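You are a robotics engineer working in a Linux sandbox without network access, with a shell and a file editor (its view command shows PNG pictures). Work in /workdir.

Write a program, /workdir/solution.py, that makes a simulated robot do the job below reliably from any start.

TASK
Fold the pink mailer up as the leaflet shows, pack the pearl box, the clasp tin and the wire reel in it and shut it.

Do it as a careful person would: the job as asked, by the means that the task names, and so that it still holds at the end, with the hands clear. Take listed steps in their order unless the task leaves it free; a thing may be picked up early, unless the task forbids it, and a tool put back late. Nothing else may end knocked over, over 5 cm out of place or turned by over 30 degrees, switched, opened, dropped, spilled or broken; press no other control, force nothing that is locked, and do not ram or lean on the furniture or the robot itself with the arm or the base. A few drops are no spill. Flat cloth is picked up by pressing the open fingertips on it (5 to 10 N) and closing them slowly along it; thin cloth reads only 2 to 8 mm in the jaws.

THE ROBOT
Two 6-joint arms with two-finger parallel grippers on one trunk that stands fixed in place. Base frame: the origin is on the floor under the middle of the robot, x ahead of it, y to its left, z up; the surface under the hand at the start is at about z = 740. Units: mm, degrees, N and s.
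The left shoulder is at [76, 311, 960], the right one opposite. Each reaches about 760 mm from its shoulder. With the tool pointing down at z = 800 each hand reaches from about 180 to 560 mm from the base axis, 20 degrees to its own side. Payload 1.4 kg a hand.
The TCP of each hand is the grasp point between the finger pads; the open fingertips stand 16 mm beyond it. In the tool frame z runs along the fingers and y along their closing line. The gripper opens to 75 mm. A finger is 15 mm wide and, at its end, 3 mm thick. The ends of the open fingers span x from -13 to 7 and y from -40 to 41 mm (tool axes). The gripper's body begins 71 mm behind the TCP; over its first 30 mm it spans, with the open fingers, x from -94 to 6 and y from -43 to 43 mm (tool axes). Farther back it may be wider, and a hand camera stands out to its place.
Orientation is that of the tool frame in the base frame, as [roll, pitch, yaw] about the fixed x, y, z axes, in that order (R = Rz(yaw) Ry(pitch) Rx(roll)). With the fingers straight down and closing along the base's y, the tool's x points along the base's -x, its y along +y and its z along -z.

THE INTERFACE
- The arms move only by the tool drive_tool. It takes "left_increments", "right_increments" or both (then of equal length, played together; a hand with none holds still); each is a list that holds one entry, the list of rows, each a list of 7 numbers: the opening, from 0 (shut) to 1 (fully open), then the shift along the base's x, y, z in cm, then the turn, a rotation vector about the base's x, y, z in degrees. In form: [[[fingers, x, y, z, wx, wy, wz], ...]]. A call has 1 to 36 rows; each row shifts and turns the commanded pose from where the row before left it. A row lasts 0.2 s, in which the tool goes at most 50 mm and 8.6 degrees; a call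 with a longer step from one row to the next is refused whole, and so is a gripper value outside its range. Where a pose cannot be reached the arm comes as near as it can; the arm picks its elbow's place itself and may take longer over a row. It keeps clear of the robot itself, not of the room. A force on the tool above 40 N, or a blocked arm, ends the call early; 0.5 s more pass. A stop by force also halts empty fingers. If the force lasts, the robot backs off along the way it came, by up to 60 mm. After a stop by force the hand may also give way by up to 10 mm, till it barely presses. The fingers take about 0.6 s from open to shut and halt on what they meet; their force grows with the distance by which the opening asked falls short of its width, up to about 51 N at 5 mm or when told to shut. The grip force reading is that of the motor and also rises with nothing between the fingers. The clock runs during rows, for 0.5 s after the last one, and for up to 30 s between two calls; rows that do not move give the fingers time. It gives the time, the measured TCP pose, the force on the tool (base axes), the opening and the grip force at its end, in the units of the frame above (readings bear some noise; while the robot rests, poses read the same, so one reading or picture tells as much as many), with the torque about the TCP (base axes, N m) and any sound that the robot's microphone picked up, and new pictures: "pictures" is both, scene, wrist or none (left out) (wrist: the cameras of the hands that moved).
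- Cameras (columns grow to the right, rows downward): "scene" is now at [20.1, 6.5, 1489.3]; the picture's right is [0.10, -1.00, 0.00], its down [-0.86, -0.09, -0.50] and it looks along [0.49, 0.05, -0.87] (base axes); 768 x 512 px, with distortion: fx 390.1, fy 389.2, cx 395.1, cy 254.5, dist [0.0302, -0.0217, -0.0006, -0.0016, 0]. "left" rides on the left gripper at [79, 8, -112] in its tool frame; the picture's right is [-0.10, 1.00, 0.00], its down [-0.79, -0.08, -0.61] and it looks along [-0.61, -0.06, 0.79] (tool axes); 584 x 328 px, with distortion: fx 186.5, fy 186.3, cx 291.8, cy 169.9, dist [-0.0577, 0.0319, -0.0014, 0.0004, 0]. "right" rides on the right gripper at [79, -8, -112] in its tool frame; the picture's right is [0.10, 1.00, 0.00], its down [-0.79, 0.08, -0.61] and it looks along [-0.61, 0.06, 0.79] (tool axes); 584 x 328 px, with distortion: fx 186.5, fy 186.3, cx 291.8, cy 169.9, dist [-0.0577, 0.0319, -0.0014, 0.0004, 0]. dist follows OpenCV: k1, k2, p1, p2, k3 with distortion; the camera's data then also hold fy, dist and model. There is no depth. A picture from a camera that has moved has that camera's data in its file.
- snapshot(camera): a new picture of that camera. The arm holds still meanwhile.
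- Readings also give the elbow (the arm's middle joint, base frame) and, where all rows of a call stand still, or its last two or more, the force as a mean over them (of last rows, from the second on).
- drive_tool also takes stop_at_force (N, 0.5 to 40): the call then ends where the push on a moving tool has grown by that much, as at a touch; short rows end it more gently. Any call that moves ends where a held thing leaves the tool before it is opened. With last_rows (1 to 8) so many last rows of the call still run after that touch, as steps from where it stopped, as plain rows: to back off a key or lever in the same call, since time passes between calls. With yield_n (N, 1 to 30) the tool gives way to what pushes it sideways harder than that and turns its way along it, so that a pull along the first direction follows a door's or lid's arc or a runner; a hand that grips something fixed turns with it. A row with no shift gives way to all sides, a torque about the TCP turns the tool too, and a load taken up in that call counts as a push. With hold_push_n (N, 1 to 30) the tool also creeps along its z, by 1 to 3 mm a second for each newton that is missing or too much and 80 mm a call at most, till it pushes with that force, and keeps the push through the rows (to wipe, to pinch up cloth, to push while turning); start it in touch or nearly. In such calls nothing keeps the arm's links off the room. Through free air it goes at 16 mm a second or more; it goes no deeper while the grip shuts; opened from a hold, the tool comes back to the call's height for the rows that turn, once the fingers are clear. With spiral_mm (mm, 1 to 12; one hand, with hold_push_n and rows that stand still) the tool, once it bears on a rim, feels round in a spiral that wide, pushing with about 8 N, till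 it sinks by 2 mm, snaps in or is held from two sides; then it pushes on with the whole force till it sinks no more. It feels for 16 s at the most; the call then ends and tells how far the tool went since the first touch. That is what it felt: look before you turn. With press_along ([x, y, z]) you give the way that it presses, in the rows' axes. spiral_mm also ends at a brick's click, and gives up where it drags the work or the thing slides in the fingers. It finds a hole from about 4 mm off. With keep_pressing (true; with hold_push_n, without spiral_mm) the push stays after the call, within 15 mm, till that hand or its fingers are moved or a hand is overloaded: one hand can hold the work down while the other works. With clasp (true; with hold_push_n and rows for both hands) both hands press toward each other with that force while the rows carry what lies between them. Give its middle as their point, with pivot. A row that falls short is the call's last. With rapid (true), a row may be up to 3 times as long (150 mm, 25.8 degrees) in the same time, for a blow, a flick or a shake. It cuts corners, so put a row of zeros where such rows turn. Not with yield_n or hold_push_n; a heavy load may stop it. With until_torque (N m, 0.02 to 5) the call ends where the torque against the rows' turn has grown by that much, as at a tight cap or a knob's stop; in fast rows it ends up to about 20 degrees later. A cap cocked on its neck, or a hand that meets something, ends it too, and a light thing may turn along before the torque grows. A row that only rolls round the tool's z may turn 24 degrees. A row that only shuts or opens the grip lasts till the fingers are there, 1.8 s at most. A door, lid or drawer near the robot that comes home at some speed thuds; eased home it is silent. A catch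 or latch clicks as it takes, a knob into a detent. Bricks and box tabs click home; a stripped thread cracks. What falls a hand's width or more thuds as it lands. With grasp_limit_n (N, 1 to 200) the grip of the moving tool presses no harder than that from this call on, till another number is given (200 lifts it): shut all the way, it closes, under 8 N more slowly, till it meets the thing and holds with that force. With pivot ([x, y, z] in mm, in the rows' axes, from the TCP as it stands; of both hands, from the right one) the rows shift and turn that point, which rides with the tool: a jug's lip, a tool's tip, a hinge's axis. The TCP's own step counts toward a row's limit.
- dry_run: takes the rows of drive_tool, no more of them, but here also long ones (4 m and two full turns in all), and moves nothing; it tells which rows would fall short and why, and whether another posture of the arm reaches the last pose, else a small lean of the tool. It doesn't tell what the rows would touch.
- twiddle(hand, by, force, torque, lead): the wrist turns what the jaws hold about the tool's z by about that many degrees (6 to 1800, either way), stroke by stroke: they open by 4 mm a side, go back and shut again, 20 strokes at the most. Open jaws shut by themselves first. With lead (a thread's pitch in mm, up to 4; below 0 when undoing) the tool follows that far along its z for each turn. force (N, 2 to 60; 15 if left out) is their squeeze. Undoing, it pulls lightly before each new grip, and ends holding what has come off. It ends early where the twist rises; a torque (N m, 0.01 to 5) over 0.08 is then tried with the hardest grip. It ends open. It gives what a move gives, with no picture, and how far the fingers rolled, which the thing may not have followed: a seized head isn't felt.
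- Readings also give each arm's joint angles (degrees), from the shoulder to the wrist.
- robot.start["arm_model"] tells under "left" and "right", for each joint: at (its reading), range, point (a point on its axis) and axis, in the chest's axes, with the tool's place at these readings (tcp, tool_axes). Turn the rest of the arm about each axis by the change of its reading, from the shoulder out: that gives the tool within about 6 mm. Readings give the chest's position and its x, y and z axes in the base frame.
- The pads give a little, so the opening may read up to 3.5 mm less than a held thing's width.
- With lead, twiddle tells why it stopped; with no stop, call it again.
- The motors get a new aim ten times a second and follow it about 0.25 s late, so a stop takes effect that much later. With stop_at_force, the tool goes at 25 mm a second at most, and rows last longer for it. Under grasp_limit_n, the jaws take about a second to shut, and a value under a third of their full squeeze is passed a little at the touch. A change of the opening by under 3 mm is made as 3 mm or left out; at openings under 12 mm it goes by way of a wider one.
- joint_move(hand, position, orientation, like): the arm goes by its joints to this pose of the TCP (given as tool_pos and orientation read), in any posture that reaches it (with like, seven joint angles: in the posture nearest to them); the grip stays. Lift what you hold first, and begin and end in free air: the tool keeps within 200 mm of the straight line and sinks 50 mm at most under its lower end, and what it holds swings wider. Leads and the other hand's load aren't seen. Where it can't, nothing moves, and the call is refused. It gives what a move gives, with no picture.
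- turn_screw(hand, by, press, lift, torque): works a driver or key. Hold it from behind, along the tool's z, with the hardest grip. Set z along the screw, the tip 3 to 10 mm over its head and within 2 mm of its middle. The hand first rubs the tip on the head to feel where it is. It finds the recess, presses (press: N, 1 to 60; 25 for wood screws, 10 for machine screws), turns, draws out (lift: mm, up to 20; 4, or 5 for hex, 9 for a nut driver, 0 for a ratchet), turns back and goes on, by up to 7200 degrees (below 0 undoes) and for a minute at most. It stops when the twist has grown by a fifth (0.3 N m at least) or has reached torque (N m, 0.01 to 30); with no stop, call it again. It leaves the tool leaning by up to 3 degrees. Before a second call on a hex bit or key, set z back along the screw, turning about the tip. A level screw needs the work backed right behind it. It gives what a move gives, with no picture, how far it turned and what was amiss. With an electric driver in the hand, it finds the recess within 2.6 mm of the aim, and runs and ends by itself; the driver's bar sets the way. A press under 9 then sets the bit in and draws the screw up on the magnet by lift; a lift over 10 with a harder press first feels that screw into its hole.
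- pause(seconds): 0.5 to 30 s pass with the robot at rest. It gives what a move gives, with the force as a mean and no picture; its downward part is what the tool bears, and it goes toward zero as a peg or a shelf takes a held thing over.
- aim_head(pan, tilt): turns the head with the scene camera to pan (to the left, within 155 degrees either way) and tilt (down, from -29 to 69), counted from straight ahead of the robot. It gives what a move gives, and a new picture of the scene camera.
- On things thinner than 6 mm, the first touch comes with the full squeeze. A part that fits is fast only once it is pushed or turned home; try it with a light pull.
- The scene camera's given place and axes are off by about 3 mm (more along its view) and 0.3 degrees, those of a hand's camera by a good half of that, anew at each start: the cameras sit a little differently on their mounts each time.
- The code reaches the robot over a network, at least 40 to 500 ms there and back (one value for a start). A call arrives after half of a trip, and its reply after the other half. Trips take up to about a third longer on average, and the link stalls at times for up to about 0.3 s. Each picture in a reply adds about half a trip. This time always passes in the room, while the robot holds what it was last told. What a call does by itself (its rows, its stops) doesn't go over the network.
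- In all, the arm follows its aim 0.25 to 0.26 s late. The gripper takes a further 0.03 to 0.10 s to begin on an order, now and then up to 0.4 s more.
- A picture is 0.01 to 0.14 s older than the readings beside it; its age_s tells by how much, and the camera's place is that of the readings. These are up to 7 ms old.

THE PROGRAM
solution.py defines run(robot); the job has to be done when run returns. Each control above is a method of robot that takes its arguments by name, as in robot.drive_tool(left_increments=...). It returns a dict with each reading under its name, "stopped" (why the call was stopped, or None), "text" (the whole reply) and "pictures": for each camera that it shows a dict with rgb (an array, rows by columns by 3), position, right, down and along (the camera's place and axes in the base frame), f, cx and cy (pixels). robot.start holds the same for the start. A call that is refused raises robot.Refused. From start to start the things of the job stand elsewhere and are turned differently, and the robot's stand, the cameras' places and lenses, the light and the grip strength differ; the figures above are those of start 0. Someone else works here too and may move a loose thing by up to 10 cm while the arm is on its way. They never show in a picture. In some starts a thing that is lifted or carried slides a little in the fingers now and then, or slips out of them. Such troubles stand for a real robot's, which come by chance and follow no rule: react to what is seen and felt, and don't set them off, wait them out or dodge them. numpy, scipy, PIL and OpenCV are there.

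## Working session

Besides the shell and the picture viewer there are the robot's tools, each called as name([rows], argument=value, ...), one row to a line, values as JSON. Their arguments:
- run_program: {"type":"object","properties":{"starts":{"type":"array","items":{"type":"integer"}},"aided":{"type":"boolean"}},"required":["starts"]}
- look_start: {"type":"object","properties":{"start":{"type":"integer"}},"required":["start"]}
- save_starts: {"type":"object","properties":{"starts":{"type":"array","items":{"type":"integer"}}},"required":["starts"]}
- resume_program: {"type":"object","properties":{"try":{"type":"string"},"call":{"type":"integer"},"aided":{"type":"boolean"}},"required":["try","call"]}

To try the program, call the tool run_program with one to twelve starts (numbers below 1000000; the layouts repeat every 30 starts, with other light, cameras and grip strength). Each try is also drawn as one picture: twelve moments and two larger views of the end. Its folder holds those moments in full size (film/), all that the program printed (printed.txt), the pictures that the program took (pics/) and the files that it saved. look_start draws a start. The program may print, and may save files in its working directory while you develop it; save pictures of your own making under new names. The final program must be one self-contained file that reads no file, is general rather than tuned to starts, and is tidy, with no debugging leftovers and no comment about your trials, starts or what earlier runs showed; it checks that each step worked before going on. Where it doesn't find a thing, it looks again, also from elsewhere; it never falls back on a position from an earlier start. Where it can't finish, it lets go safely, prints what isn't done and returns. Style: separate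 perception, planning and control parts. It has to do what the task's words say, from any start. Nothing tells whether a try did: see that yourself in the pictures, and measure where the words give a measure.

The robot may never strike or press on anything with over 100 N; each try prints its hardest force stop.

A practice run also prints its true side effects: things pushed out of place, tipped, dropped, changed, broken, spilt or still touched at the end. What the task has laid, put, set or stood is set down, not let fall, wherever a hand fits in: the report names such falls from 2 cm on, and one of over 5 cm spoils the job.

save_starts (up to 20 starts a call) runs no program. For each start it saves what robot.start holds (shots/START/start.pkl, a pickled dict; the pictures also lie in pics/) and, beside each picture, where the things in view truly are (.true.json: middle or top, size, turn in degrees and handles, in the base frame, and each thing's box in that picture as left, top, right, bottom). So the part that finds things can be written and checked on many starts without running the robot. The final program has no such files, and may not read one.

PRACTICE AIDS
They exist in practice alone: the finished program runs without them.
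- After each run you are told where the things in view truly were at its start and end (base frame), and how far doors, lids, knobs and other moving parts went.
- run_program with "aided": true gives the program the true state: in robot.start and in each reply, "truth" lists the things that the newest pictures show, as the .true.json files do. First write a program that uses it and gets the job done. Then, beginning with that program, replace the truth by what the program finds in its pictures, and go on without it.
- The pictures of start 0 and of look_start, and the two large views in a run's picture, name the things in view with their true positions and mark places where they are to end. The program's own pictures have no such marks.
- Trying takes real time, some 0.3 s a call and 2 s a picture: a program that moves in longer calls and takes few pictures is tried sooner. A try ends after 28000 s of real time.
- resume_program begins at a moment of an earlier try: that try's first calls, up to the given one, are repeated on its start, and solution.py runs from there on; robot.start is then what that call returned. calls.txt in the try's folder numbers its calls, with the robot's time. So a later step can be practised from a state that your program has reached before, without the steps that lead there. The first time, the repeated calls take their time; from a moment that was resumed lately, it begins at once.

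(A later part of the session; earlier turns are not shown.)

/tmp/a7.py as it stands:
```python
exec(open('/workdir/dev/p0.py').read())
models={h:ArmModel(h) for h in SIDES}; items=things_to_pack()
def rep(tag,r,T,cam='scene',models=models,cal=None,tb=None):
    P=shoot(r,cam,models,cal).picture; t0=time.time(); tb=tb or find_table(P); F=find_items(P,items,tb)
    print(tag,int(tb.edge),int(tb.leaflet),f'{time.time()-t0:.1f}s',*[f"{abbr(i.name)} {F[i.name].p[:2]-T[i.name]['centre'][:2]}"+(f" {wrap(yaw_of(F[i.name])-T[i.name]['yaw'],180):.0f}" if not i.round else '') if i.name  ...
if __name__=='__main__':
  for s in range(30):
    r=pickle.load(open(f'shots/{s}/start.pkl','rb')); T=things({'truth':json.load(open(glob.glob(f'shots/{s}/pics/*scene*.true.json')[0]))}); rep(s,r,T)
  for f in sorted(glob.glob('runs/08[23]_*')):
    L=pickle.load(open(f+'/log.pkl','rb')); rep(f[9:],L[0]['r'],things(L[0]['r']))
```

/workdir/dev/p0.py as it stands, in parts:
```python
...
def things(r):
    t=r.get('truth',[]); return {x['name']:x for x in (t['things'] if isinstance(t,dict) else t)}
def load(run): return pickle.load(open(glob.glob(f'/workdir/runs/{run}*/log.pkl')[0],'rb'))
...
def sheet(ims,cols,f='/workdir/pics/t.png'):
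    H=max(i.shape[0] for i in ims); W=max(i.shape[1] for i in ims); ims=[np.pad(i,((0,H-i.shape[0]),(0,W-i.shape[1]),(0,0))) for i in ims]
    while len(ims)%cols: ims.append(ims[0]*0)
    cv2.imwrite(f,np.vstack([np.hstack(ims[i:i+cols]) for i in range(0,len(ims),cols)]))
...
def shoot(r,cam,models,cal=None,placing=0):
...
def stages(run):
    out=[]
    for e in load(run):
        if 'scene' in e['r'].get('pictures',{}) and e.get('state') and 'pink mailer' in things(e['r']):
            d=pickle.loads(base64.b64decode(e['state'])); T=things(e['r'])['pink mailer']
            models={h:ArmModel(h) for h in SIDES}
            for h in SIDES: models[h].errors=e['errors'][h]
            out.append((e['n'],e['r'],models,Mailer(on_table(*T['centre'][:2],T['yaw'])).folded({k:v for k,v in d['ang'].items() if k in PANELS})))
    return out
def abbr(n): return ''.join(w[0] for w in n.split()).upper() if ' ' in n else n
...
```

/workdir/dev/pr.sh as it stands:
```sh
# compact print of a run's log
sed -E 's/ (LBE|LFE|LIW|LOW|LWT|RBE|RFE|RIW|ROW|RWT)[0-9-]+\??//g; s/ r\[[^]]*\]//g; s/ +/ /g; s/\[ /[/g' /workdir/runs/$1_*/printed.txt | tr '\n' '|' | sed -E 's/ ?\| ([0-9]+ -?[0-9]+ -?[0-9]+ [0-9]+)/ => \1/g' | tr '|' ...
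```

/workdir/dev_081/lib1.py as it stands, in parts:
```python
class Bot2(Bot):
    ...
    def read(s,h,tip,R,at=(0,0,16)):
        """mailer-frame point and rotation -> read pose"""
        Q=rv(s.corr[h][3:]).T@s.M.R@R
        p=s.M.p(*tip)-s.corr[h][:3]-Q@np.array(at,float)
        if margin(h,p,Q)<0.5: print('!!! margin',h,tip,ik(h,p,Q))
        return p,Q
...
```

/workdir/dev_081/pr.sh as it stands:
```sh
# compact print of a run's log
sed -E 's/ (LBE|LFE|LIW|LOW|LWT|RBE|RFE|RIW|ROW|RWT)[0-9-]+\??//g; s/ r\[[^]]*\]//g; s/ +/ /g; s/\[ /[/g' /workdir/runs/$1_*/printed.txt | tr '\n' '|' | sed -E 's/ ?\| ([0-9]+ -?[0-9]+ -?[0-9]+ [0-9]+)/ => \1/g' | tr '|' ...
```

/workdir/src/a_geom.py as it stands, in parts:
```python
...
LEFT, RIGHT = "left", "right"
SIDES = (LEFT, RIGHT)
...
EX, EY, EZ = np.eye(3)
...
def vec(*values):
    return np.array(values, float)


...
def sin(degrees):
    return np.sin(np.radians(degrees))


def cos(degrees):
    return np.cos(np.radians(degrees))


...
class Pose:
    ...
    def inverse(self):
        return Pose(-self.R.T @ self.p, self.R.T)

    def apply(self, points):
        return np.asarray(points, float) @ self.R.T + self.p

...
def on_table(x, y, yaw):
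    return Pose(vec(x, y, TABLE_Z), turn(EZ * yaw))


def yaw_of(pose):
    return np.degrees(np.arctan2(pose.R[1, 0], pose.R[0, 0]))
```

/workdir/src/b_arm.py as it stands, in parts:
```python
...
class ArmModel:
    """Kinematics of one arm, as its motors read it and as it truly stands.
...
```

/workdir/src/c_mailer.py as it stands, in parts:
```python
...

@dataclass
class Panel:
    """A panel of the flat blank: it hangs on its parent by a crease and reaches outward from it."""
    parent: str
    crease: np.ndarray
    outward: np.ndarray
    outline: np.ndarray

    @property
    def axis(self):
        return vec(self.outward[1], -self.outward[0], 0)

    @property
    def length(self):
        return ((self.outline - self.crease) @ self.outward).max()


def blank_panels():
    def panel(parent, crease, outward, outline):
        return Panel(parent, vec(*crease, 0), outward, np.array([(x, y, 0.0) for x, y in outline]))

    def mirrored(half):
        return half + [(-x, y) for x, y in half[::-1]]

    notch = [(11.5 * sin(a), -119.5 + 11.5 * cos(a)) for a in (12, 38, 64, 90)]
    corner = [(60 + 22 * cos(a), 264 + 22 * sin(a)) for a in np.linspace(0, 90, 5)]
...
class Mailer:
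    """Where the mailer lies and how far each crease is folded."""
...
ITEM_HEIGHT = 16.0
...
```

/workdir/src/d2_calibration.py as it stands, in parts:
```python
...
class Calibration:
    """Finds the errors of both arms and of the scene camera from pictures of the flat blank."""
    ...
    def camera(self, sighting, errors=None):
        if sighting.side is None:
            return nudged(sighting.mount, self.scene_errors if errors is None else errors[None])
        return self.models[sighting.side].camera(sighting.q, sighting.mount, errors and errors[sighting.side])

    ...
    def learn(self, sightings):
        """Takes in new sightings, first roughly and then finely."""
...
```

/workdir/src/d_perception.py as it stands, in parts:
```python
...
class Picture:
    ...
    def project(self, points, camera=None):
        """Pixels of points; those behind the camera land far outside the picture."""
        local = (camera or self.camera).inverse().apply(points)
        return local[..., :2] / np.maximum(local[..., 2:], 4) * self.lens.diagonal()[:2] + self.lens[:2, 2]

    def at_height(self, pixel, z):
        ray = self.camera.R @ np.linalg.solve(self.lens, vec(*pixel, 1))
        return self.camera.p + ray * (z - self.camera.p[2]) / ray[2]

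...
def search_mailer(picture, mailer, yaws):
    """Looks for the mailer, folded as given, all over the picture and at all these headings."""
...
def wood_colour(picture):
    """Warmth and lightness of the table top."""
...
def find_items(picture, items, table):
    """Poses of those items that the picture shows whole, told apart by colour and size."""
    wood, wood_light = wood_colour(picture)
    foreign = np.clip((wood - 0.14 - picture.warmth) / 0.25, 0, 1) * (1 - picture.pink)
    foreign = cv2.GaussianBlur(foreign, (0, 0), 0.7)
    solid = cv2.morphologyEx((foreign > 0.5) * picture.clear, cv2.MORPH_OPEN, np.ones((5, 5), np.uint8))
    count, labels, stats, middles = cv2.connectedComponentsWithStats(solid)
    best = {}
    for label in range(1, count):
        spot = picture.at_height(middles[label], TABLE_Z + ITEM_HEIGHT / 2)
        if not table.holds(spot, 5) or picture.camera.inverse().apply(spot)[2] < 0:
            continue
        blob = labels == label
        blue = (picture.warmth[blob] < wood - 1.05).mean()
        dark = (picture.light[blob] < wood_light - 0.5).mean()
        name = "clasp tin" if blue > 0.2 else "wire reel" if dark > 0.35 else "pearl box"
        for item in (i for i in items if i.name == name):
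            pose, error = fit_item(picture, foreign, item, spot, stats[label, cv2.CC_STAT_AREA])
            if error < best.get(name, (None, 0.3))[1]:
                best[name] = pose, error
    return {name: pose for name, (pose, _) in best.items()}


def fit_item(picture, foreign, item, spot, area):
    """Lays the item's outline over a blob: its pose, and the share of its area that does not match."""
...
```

View /workdir/pics/t.png

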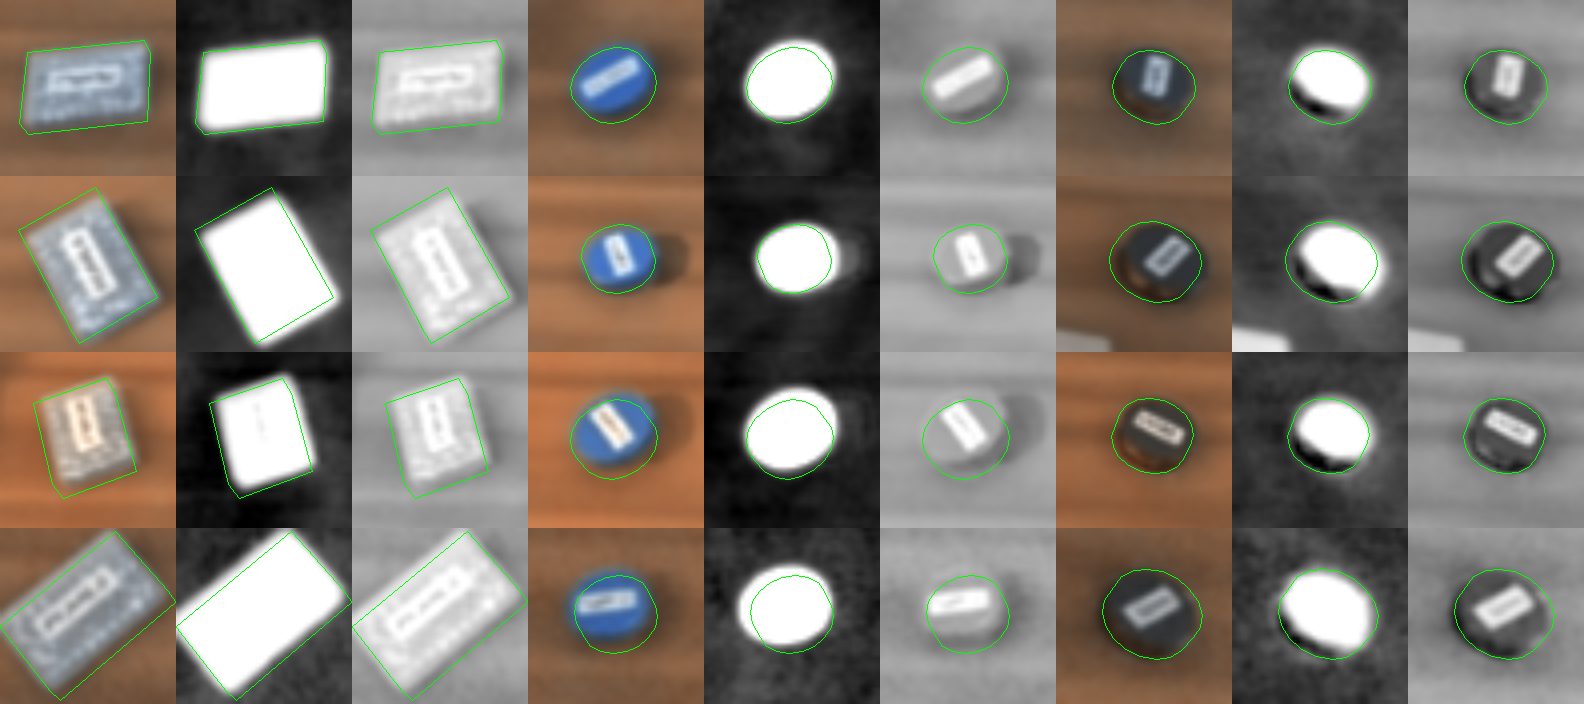

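```bash
cd /workdir; python3 - <<'EOF'
p='/workdir/src/c_mailer.py'; s=open(p).read()
s=s[:s.index('@dataclass\nclass Item')]+'''@dataclass
class Item:
    """A thing to be packed, the width at which it is gripped, and where it lies.

    Its colour reaches from its top down to the height `coloured_from`.
    """
    name: str
    footprint: np.ndarray
    width: float
    round: bool
    coloured_from: float
    pose: Pose = None

    def corners(self, pose=None):
        return (pose or self.pose).apply(np.vstack([self.footprint + EZ * z
                                                    for z in (self.coloured_from, ITEM_HEIGHT)]))


def things_to_pack():
    circle = np.array([(cos(a), sin(a), 0) for a in range(0, 360, 20)])
    return [Item("pearl box", np.array(list(product((-35, 35), (-23, 23), [0.0]))), 46, False, 3),
            Item("clasp tin", 22 * circle, 44, True, 6), Item("wire reel", 24 * circle, 48, True, 13)]


'''
open(p,'w').write(s)
EOF
cat > /tmp/a9.py <<'EOF'
exec(open('/tmp/a7.py').read().split("if __name__")[0])
for f in sorted(glob.glob('runs/08[23]_*')):
    L=pickle.load(open(f+'/log.pkl','rb')); T=things(L[0]['r'])
    ms={h:ArmModel(h) for h in SIDES}; cal=Calibration(ms); S=shoot(L[0]['r'],'scene',ms,cal); m=search_mailer(S.picture,Mailer(None),range(0,360,30)); cal.placings.append(m.frame)
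    cal.learn([S]+[shoot(L[k]['r'],h,ms,cal) for k in (1,2,3,4) for h in SIDES])
    off=cal.placings[0]@on_table(*T['pink mailer']['centre'][:2],T['pink mailer']['yaw']).inverse()
    T={k:dict(centre=off.apply(vec(*v['centre'])),yaw=v.get('yaw',0)+yaw_of(off)) for k,v in T.items()}
    tb=rep(f[9:],L[0]['r'],T,'scene',ms,cal); o=''
    for k in (2,4,5,6,9):
        for h in SIDES:
            P=shoot(L[k]['r'],h,ms,cal).picture
            for n,p in find_items(P,items,tb).items(): o+=f" {abbr(n)}{(p.p-T[n]['centre'])[:2].round().astype(int)}@{np.linalg.norm(p.p-P.camera.p):.0f}"
    print('    ',o.replace('[ ','[').replace('  ',' '))
EOF
python3 /tmp/a9.py
```

```text
Traceback (most recent call last):
  File "/tmp/a9.py", line 7, in <module>
    T={k:dict(centre=off.apply(vec(*v['centre'])),yaw=v.get('yaw',0)+yaw_of(off)) for k,v in T.items()}
                                    ~^^^^^^^^^^
KeyError: 'centre'
```

```bash
cd /workdir; sed -i "s/for k,v in T.items()}/for k,v in T.items() if 'pink' not in k}/" /tmp/a9.py; python3 /tmp/a9.py
```

```text
start0 284 752 0.1s PB [ 4.5 -1.7] 0 CT [ 3.7 -2.5] WR [-1.7 -1.3]
      CT[0 -8]@572 PB[3 -4]@346 CT[1 -6]@519 CT[5 -3]@514 PB[ 8 -10]@649
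start1 180 674 0.0s PB [-0.4 -2.1] -1 CT [ 0.5 -0.7] WR [ 1.  -0.9]
      PB[-2 0]@271 CT[1 0]@315 CT[-3 -2]@522 PB[-2 -1]@278 CT[0 -5]@561 CT[6 1]@408
start12 290 786 0.1s PB [-0.1 -2.1] -0 CT [ 1.  -0.8] WR [0.2 0.2]
      PB[-1 -1]@300 PB[-4 -5]@512 PB[-3 -10]@578 PB[1 -1]@376
start19 232 728 0.1s PB [ 2.5 -1.4] -0 CT [4.3 0.8] WR [-1.9 -2.4]
      CT[5 -2]@345 PB[3 -7]@435 PB[12 19]@757
start2 248 724 0.1s PB [ 0.2 -1.4] -0 CT [ 3.5 -0.9] WR [-0.3 -2.2]
      PB[4 2]@249 CT[1 -8]@581 PB[4 0]@260 CT[2 -2]@555 PB[5 1]@228 CT[3 -3]@517 PB[2 -2]@306
start3 180 688 0.0s PB [ 1.5 -2.3] -1 CT [4.2 0.2] WR [-1.7 -2.7]
      PB[4 -4]@362 WR[2 -4]@354 PB[1 -9]@642 PB[3 -5]@448
start15 338 832 0.0s PB [-1.7 -1.1] -0 CT [ 0.3 -0.4] WR [1.  0.4]
      CT[-1 -4]@522 PB[0 0]@307 PB[-2 -5]@494 CT[-3 -4]@482 CT[0 0]@457 PB[ 3 -14]@529 PB[2 1]@400
start27 284 762 0.0s PB [-1.5 -2.3] -0 CT [ 0.5 -1.8] WR ---[ 520.5 -394.2  748. ]
      PB[-2 -3]@275 PB[-3 -4]@486 PB[-1 -1]@215 PB[ 1 -10]@557 PB[-1 -3]@331
start8 236 716 0.0s PB [ 0.9 -2.1] -1 CT [ 2.7 -0.4] WR [-1.6 -0.7]
      PB[-1 -5]@614 CT[3 0]@299 WR[-1 -1]@377 CT[-1 3]@528 PB[0 -4]@540 PB[-254  45]@606 CT[4 -1]@373
```

```bash
cd /workdir; cat > /tmp/a10.py <<'EOF'
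exec(open('/workdir/dev/p0.py').read())
models={h:ArmModel(h) for h in SIDES}; items=things_to_pack(); ims=[]
for f in sorted(glob.glob('runs/08[23]_*')):
  L=pickle.load(open(f+'/log.pkl','rb')); T=things(L[0]['r']); o=''
  for k,cam in [(0,'scene')]+[(k,RIGHT) for k in (2,4,5,6,9)]:
    P=shoot(L[k]['r'],cam,models).picture; wood,wl=wood_colour(P)
    foreign = np.clip((wood - 0.14 - P.warmth) / 0.25, 0, 1) * (1 - P.pink); foreign = cv2.GaussianBlur(foreign, (0, 0), 0.7)
    solid = cv2.morphologyEx((foreign > 0.5) * P.clear, cv2.MORPH_OPEN, np.ones((5, 5), np.uint8)); count, labels, stats, middles = cv2.connectedComponentsWithStats(solid)
    for it in items:
      c=vec(*T[it.name]['centre']); u=P.project(c)
      if not(20<u[0]<564+180*(k==0) and 20<u[1]<308+180*(k==0)) or not P.clear[int(u[1]),int(u[0])]: continue
      l=np.linalg.norm(middles[1:]-u,axis=1).argmin()+1; b=labels==l
      if np.linalg.norm(middles[l]-u)>30: o+=f' {abbr(it.name)}none'; continue
      sp=P.at_height(middles[l],748); ex=cv2.contourArea(cv2.convexHull(P.project(it.corners(on_table(*sp[:2],0))).astype(np.float32)))
      if it.name=='wire reel' or k==0: o+=f" |{abbr(it.name)}{k} a{b.sum()/ex:.1f} w{np.percentile(P.warmth[b],30)-wood:.1f} l{np.percentile(P.light[b],30)-wl:.1f} e{fit_item(P,foreign,it,sp,b.sum())[1]:.2f}"
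      if it.name=='wire reel' and k and len(ims)<16: u=middles[l].astype(int); w=np.s_[max(u[1]-35,0):u[1]+35,max(u[0]-35,0):u[0]+35]; g=np.exp(P.light[w])/150; ims.append(cv2.resize((np.hstack([np.dstack([g*np.exp(-P.warmth[w]/2),g,g*np.exp(P.warmth[w]/2)]),np.dstack([foreign[w]]*3)]).clip(0,1)*255).astype(np.uint8),None,fx=2,fy=2))
  print(f[14:],o)
sheet(ims,4)
EOF
python3 /tmp/a10.py
```

```text
0  |PB0 a1.0 w-0.7 l0.4 e0.00 |CT0 a1.0 w-1.6 l-0.0 e0.00 |WR0 a1.0 w-0.7 l-0.6 e0.00 CTnone |WR4 a1.0 w-0.7 l-0.5 e0.03 |WR9 a1.2 w-0.6 l-0.8 e0.37
1  |PB0 a1.1 w-0.7 l0.4 e0.00 |CT0 a1.0 w-1.5 l0.1 e0.00 |WR0 a1.1 w-0.7 l-0.5 e0.00 |WR4 a0.4 w-0.7 l-0.3 einf
12  |PB0 a1.1 w-0.7 l0.4 e0.00 |CT0 a1.0 w-1.5 l0.2 e0.02 |WR0 a1.1 w-0.7 l-0.6 e0.00 |WR4 a0.6 w-0.8 l-0.5 e0.38
19  |PB0 a1.0 w-0.7 l0.4 e0.00 |CT0 a0.9 w-1.6 l0.1 e0.00 |WR0 a1.0 w-0.7 l-0.6 e0.00 |WR4 a0.8 w-0.7 l-0.5 e0.42 |WR9 a0.8 w-0.7 l-0.3 e0.09
2  |PB0 a1.0 w-0.7 l0.4 e0.00 |CT0 a1.0 w-1.5 l0.2 e0.00 |WR0 a1.1 w-0.8 l-0.7 e0.02 |WR4 a0.2 w-0.8 l-0.7 einf
3  |PB0 a1.0 w-0.7 l0.4 e0.00 |CT0 a1.1 w-1.6 l0.2 e0.00 |WR0 a1.1 w-0.7 l-0.6 e0.00 |WR4 a1.1 w-0.7 l-0.7 e0.04 |WR9 a1.2 w-0.7 l-0.4 e0.27
15  |PB0 a1.1 w-0.7 l0.4 e0.00 |CT0 a1.2 w-1.5 l0.0 e0.00 |WR0 a1.0 w-0.7 l-0.5 e0.01 |WR4 a1.1 w-0.7 l-0.5 e0.02 |WR9 a0.2 w-0.6 l-1.0 einf
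27  |PB0 a1.1 w-0.7 l0.4 e0.00 |CT0 a1.1 w-1.4 l0.0 e0.00 |WR0 a1.1 w-0.7 l-0.5 e0.00 |WR4 a0.9 w-0.7 l-0.5 e0.05 |WR9 a1.7 w-0.6 l-1.0 einf
8  |PB0 a1.1 w-0.7 l0.4 e0.00 |CT0 a1.2 w-1.5 l0.1 e0.00 |WR0 a1.0 w-0.7 l-0.7 e0.00 |WR4 a1.0 w-0.7 l-0.6 e0.02 |WR9 a1.9 w-0.6 l-0.7 einf
```

View /workdir/pics/t.png

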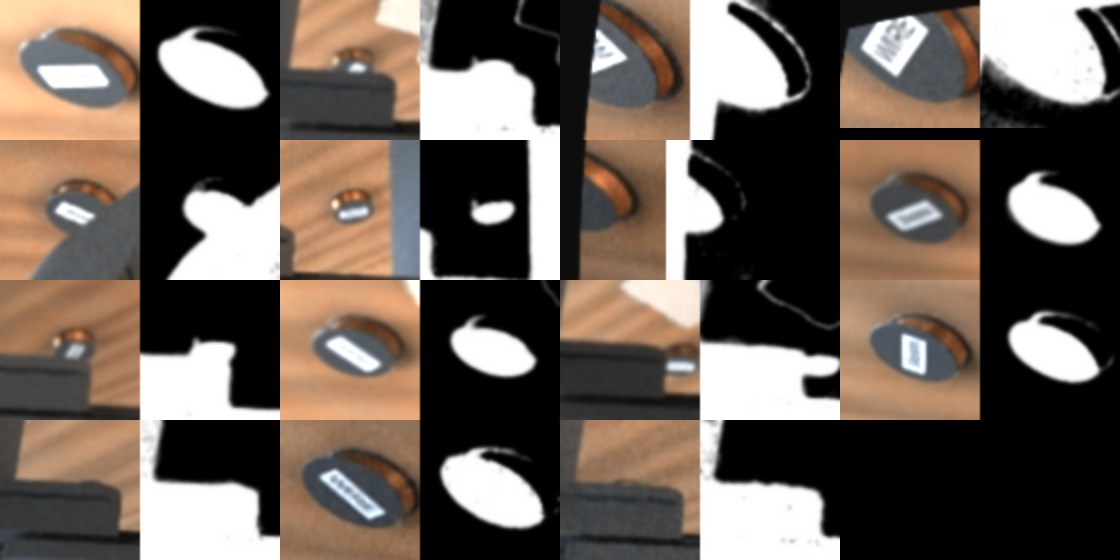

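```bash
cd /workdir; python3 - <<'EOF'
p='/workdir/src/d_perception.py'; s=open(p).read()
s=s.replace('''        blue = (picture.warmth[blob] < wood - 1.05).mean()
        dark = (picture.light[blob] < wood_light - 0.5).mean()
        name = "clasp tin" if blue > 0.2 else "wire reel" if dark > 0.35 else "pearl box"
''','''        blue = np.percentile(picture.warmth[blob], 30) < wood - 1.1
        dark = np.percentile(picture.light[blob], 30) < wood_light - 0.1
        name = "clasp tin" if blue else "wire reel" if dark else "pearl box"
''').replace("(wood - 0.14 - picture.warmth) / 0.25","(wood - 0.2 - picture.warmth) / 0.28")
open(p,'w').write(s)
EOF
for i in 20 21 22 23 24 25 36 37 38 39; do echo "## e$i"; grep -v "^def run\|try:\|finally" dev/e$i.py | cut -c1-330; done; sh dev/pr.sh 046 150 | head -50
```

```text
## e20
    x=X(robot,8,STATE)
        park(x,LEFT,RIGHT); x.sync(); x.show('start')
        for t in ((400,-40,-130),(400,-40,-180),(400,-20,-90),(400,-20,-90),(430,-20,-90),(400,-20,-125)):
            shove(x,station(*t)); park(x,LEFT,RIGHT); x.sync(); x.show(f'{t}')
        x.ckpt('rot')
## e21
    x=X(robot,8,STATE); A=(8,16,25,34,44); h=RIGHT
        park(x,LEFT,RIGHT); x.sync()
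        shove(x,station(400,-100,-102),mu=0.7); park(x,LEFT,RIGHT); x.sync(); x.show('st'); x.ckpt('w0')
        pinch2(x,RIGHT,vec(137.5,190,0),EX,50.5,slant(RIGHT,0,56),A,off=7,trace=True,press=16); x.sync(); x.see('right'); x.show('wing'); x.ckpt('wing')
## e22
    x=X(robot,8,STATE); A=(8,16,25,34,44); h=RIGHT
        park(x,LEFT,RIGHT); x.sync()
        shove(x,station(395,0,-90),skip=(7,)); park(x,LEFT,RIGHT); x.sync(); x.show('st')
        pinch2(x,RIGHT,vec(230,0,0),EX,62,slant(RIGHT,0,68),A,off=7); x.sync()
        pinch2(x,RIGHT,vec(40,-119.5,0),-EY,63,slant(RIGHT,90,65),A,off=7); park(x,RIGHT); x.sync()
        pinch2(x,LEFT,vec(-230,0,0),-EX,62,slant(LEFT,0,68),A,off=7); park(x,LEFT); x.sync(); x.show('end'); x.ckpt('pinched')
        front_wall(x,trace=False); park(x,LEFT,RIGHT); x.sync(); x.show('end'); x.ckpt('front')
        back_wall1(x); x.sync(); x.show('end'); x.ckpt('back1')
## e23
    x=X(robot,8,STATE); A=(8,16,25,34,44); h=RIGHT
        x.sync(); x.show('go')
        back_wall1(x); park(x,LEFT,RIGHT); x.sync(); x.show('end'); x.ckpt('back1')
        shove(x,station(440,0,-90),skip=(0,1,3,4,5,7)); park(x,LEFT,RIGHT); x.sync(); x.show('end'); x.ckpt('out')
        back_wall2(x,x.spy.ang['back wall']); park(x,LEFT,RIGHT); x.sync(); x.show('end'); x.ckpt('back')
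        front_wall(x); park(x,LEFT,RIGHT); x.sync(); x.show('end'); x.ckpt('walls')
## e24
    x=X(robot,8,STATE)
        x.sync(); x.show('go')
        ears(x,RIGHT); park(x,LEFT,RIGHT); x.sync(); x.show('end'); x.ckpt('ears1')
        ears(x,LEFT,trace=False); park(x,LEFT,RIGHT); x.sync(); x.show('end'); x.ckpt('ears')
## e25
    x=X(robot,8,STATE)
        x.sync(); x.show('go')
        side(x,RIGHT); park(x,LEFT,RIGHT); x.sync(); x.show('end'); x.ckpt('side1')
        side(x,LEFT,trace=False,fix=False); park(x,LEFT,RIGHT); x.sync(); x.show('end'); x.ckpt('sides')
## e36
    x=X(robot,8,STATE)
        x.sync()
        forks(x); x.sync(); x.ckpt('wings')
        if x.spy.ang['lid']>18: corner(x); x.ckpt('in')
    except Failure as e: print('FAIL',e)
## e37
    x=X(robot,8,STATE); T=station(428,0,-90)
        x.sync()
        take_front(x,LEFT,to=T); curl(x); x.travel(right=gate(RIGHT)); leave_front(x,LEFT); x.travel(left=gate(LEFT)); x.sync(); x.ckpt('curled')
        wings_in(x); x.sync(); x.ckpt('wings')
        if x.spy.ang['lid']>24: corner(x); x.ckpt('in')
    except Failure as e: print('FAIL',e)
## e38
    x=X(robot,8,STATE)
        x.sync(); lower_lid(x); x.sync(); x.ckpt('lowered')
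        if x.spy.ang['lid']>28: corner(x); x.sync(); x.ckpt('in')
        if x.spy.ang['lid']>55: press_lid(x)
    except Failure as e: print('FAIL',e)
## e39
    x=X(robot,8,STATE)
        x.sync(); corner(x); x.sync(); x.ckpt('in')
        if x.spy.ang['tuck']>85: press_lid(x)
    except Failure as e: print('FAIL',e)
61 go:
 [382.0, -12.0, 742.0] -93.0 0 FW15 RLW17
64 hold: l [12.5 -10.1 4.7] e[2.5 -0.1 1.7] F[3.4 3.3 -16.6] g0.0
 [382.0, -12.0, 741.0] -93.0 0 FW15 RLW17
70 under: r [112. 192. 7.7] e[4. 2.7 -1.5] F[-3.3 -0.3 -0.6] g0.0
 [382.0, -12.0, 741.0] -93.0 0 FW15 RLW31
72 (133, 10, 108, 70, 27, 0.5): r [109.6 187.2 21.6] e[1.6 -0.2 -3. ] F[-1.1 -5.7 3.7] g0.0
 [382.0, -12.0, 741.0] -92.0 0 FW15 RLW36 BW3
74 (133, 20, 108, 72, 20, 0.8): r [108.4 180.2 40.2] e[0.4 -1.3 -6.8] F[-0.5 -4.8 4.1] g0.0
 [382.0, -12.0, 741.0] -92.0 0 FW15 RLW36 BW9 lid4
76 (133, 20, 106, 74, 11, 0.8): r [107.6 180.5 43.6] e[1.6 -1. -3.4] F[-2.2 -0.3 1.6] g0.0
 [382.0, -12.0, 741.0] -92.0 0 FW15 RLW38 BW10 lid5
78 (125, 20, 72, 76, 11, 0.9): r [83.9 184. 43.3] e[11.9 10. -0.9] F[-2.9 -0.2 0.9] g0.0
 [383.0, -9.0, 741.0] -88.0 0 FW15 RLW42 BW12 lid6
80 (100, 28, 70, 80, 13, 1.4): r [82.1 161. 44.2] e[12.1 16.2 -4.3] F[-1.9 -3.1 2.7] g0.0
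 [383.0, -9.0, 741.0] -88.0 0 FW15 RLW38 BW18 lid8
82 (76, 38, 70, 84, 16, 2.3): r [82.2 132.5 48.2] e[12.2 16.1 -0.1] F[-1.8 -5.4 3.1] g0.0
 [383.0, -9.0, 741.0] -88.0 0 FW15 RLW35 BW32 lid5
84 (56, 52, 70, 87, 19, 3.4): r [67.6 82.8 49.1] e[-2.4 -8.1 3.4] F[1.2 -1.6 2.3] g0.0
 [383.0, -9.0, 741.0] -88.0 0 FW15 RLW22 BW8
86 (54, 70, 70, 92, 22, 4): r [66.6 57.4 60.2] e[-3.4 -17.6 7.9] F[-0.4 -3.4 1.8] g0.0
 [383.0, -9.0, 741.0] -88.0 0 FW15 RLW22 BW8
88 (54, 88, 70, 96, 25, 4.3): r [68.4 36.8 55.8] e[-1.6 -21.6 0.3] F[0.6 -1.7 2.2] g0.0
 [383.0, -9.0, 741.0] -88.0 0 FW15 RLW22 BW8
91 off: r [173.4 100. 45.3] e[1.4 -2.3 0.2] F[1.7 1.7 -0.2] g0.0
 [383.0, -9.0, 741.0] -88.0 0 FW15 RLW22 BW9
94 end:
 [385.0, -9.0, 750.0] -88.0 8 FW15 RLW22 BW9
CKPT back1 94
shove 1 (2, 6, 88, 88) want [440. -0.] -90 l e[7.3 -2.2 1.1] F[3.5 -0.6 -3.5] r e[6.9 0.9 0.6] F[7. 3.1 -6.8]
102 end:
 [434.0, -1.0, 742.0] -89.0 0 FW15 RLW22 BW11
CKPT out 102
106 hold: l [3.5 -14.7 4.7] e[3.5 -0.7 1.7] F[2.3 0.3 -15.9] g0.0
 [433.0, -1.0, 741.0] -89.0 0 FW15 RLW22 BW11
113 90: r [74.5 61.6 56.8] e[4.5 0.6 1.3] F[-0.6 -2. -1. ] g0.0
 [429.0, 0.0, 741.0] -90.0 0 FW15 RLW23 BW84
115 122: r [71.9 22.9 40.9] e[1.9 -8.8 -8.8] F[-0.6 -3.7 -1. ] g0.0
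 [429.0, 0.0, 741.0] -90.0 0 FW15 RLW23 BW132
117 150: r [71.9 18.1 35.3] e[1.9 6.1 2.9] F[-0.5 -6.1 -8. ] g0.0
 [429.0, 0.0, 741.0] -90.0 0 FW15 RLW23 BW140
122 held: r [70.5 16.6 33.2] e[0.5 4.6 0.8] F[-2.3 -8.4 -10.6] g0.0 l [1. -17.1 4.8] e[1. -3.1 1.8] F[0.4 1.9 -15.8] g0.0
 [429.0, 0.0, 741.0] -90.0 0 FW15 RLW23 BW144 lid-6
124 off: r [171.5 74.7 68.2] e[1.5 -0.1 0.7] F[1.1 2.7 0.3] g0.0
 [429.0, 0.0, 741.0] -90.0 0 FW15 RLW23 BW84
127 end:
 [429.0, 0.0, 741.0] -90.0 0 FW15 RLW23 BW84
CKPT back 127
131 hold: l [-14.5 19.1 5.2] e[0.5 1.1 2.2] F[1.9 0.6 -16.7] g0.0
 [429.0, 0.0, 741.0] -90.0 0 FW15 RLW23 BW78
```

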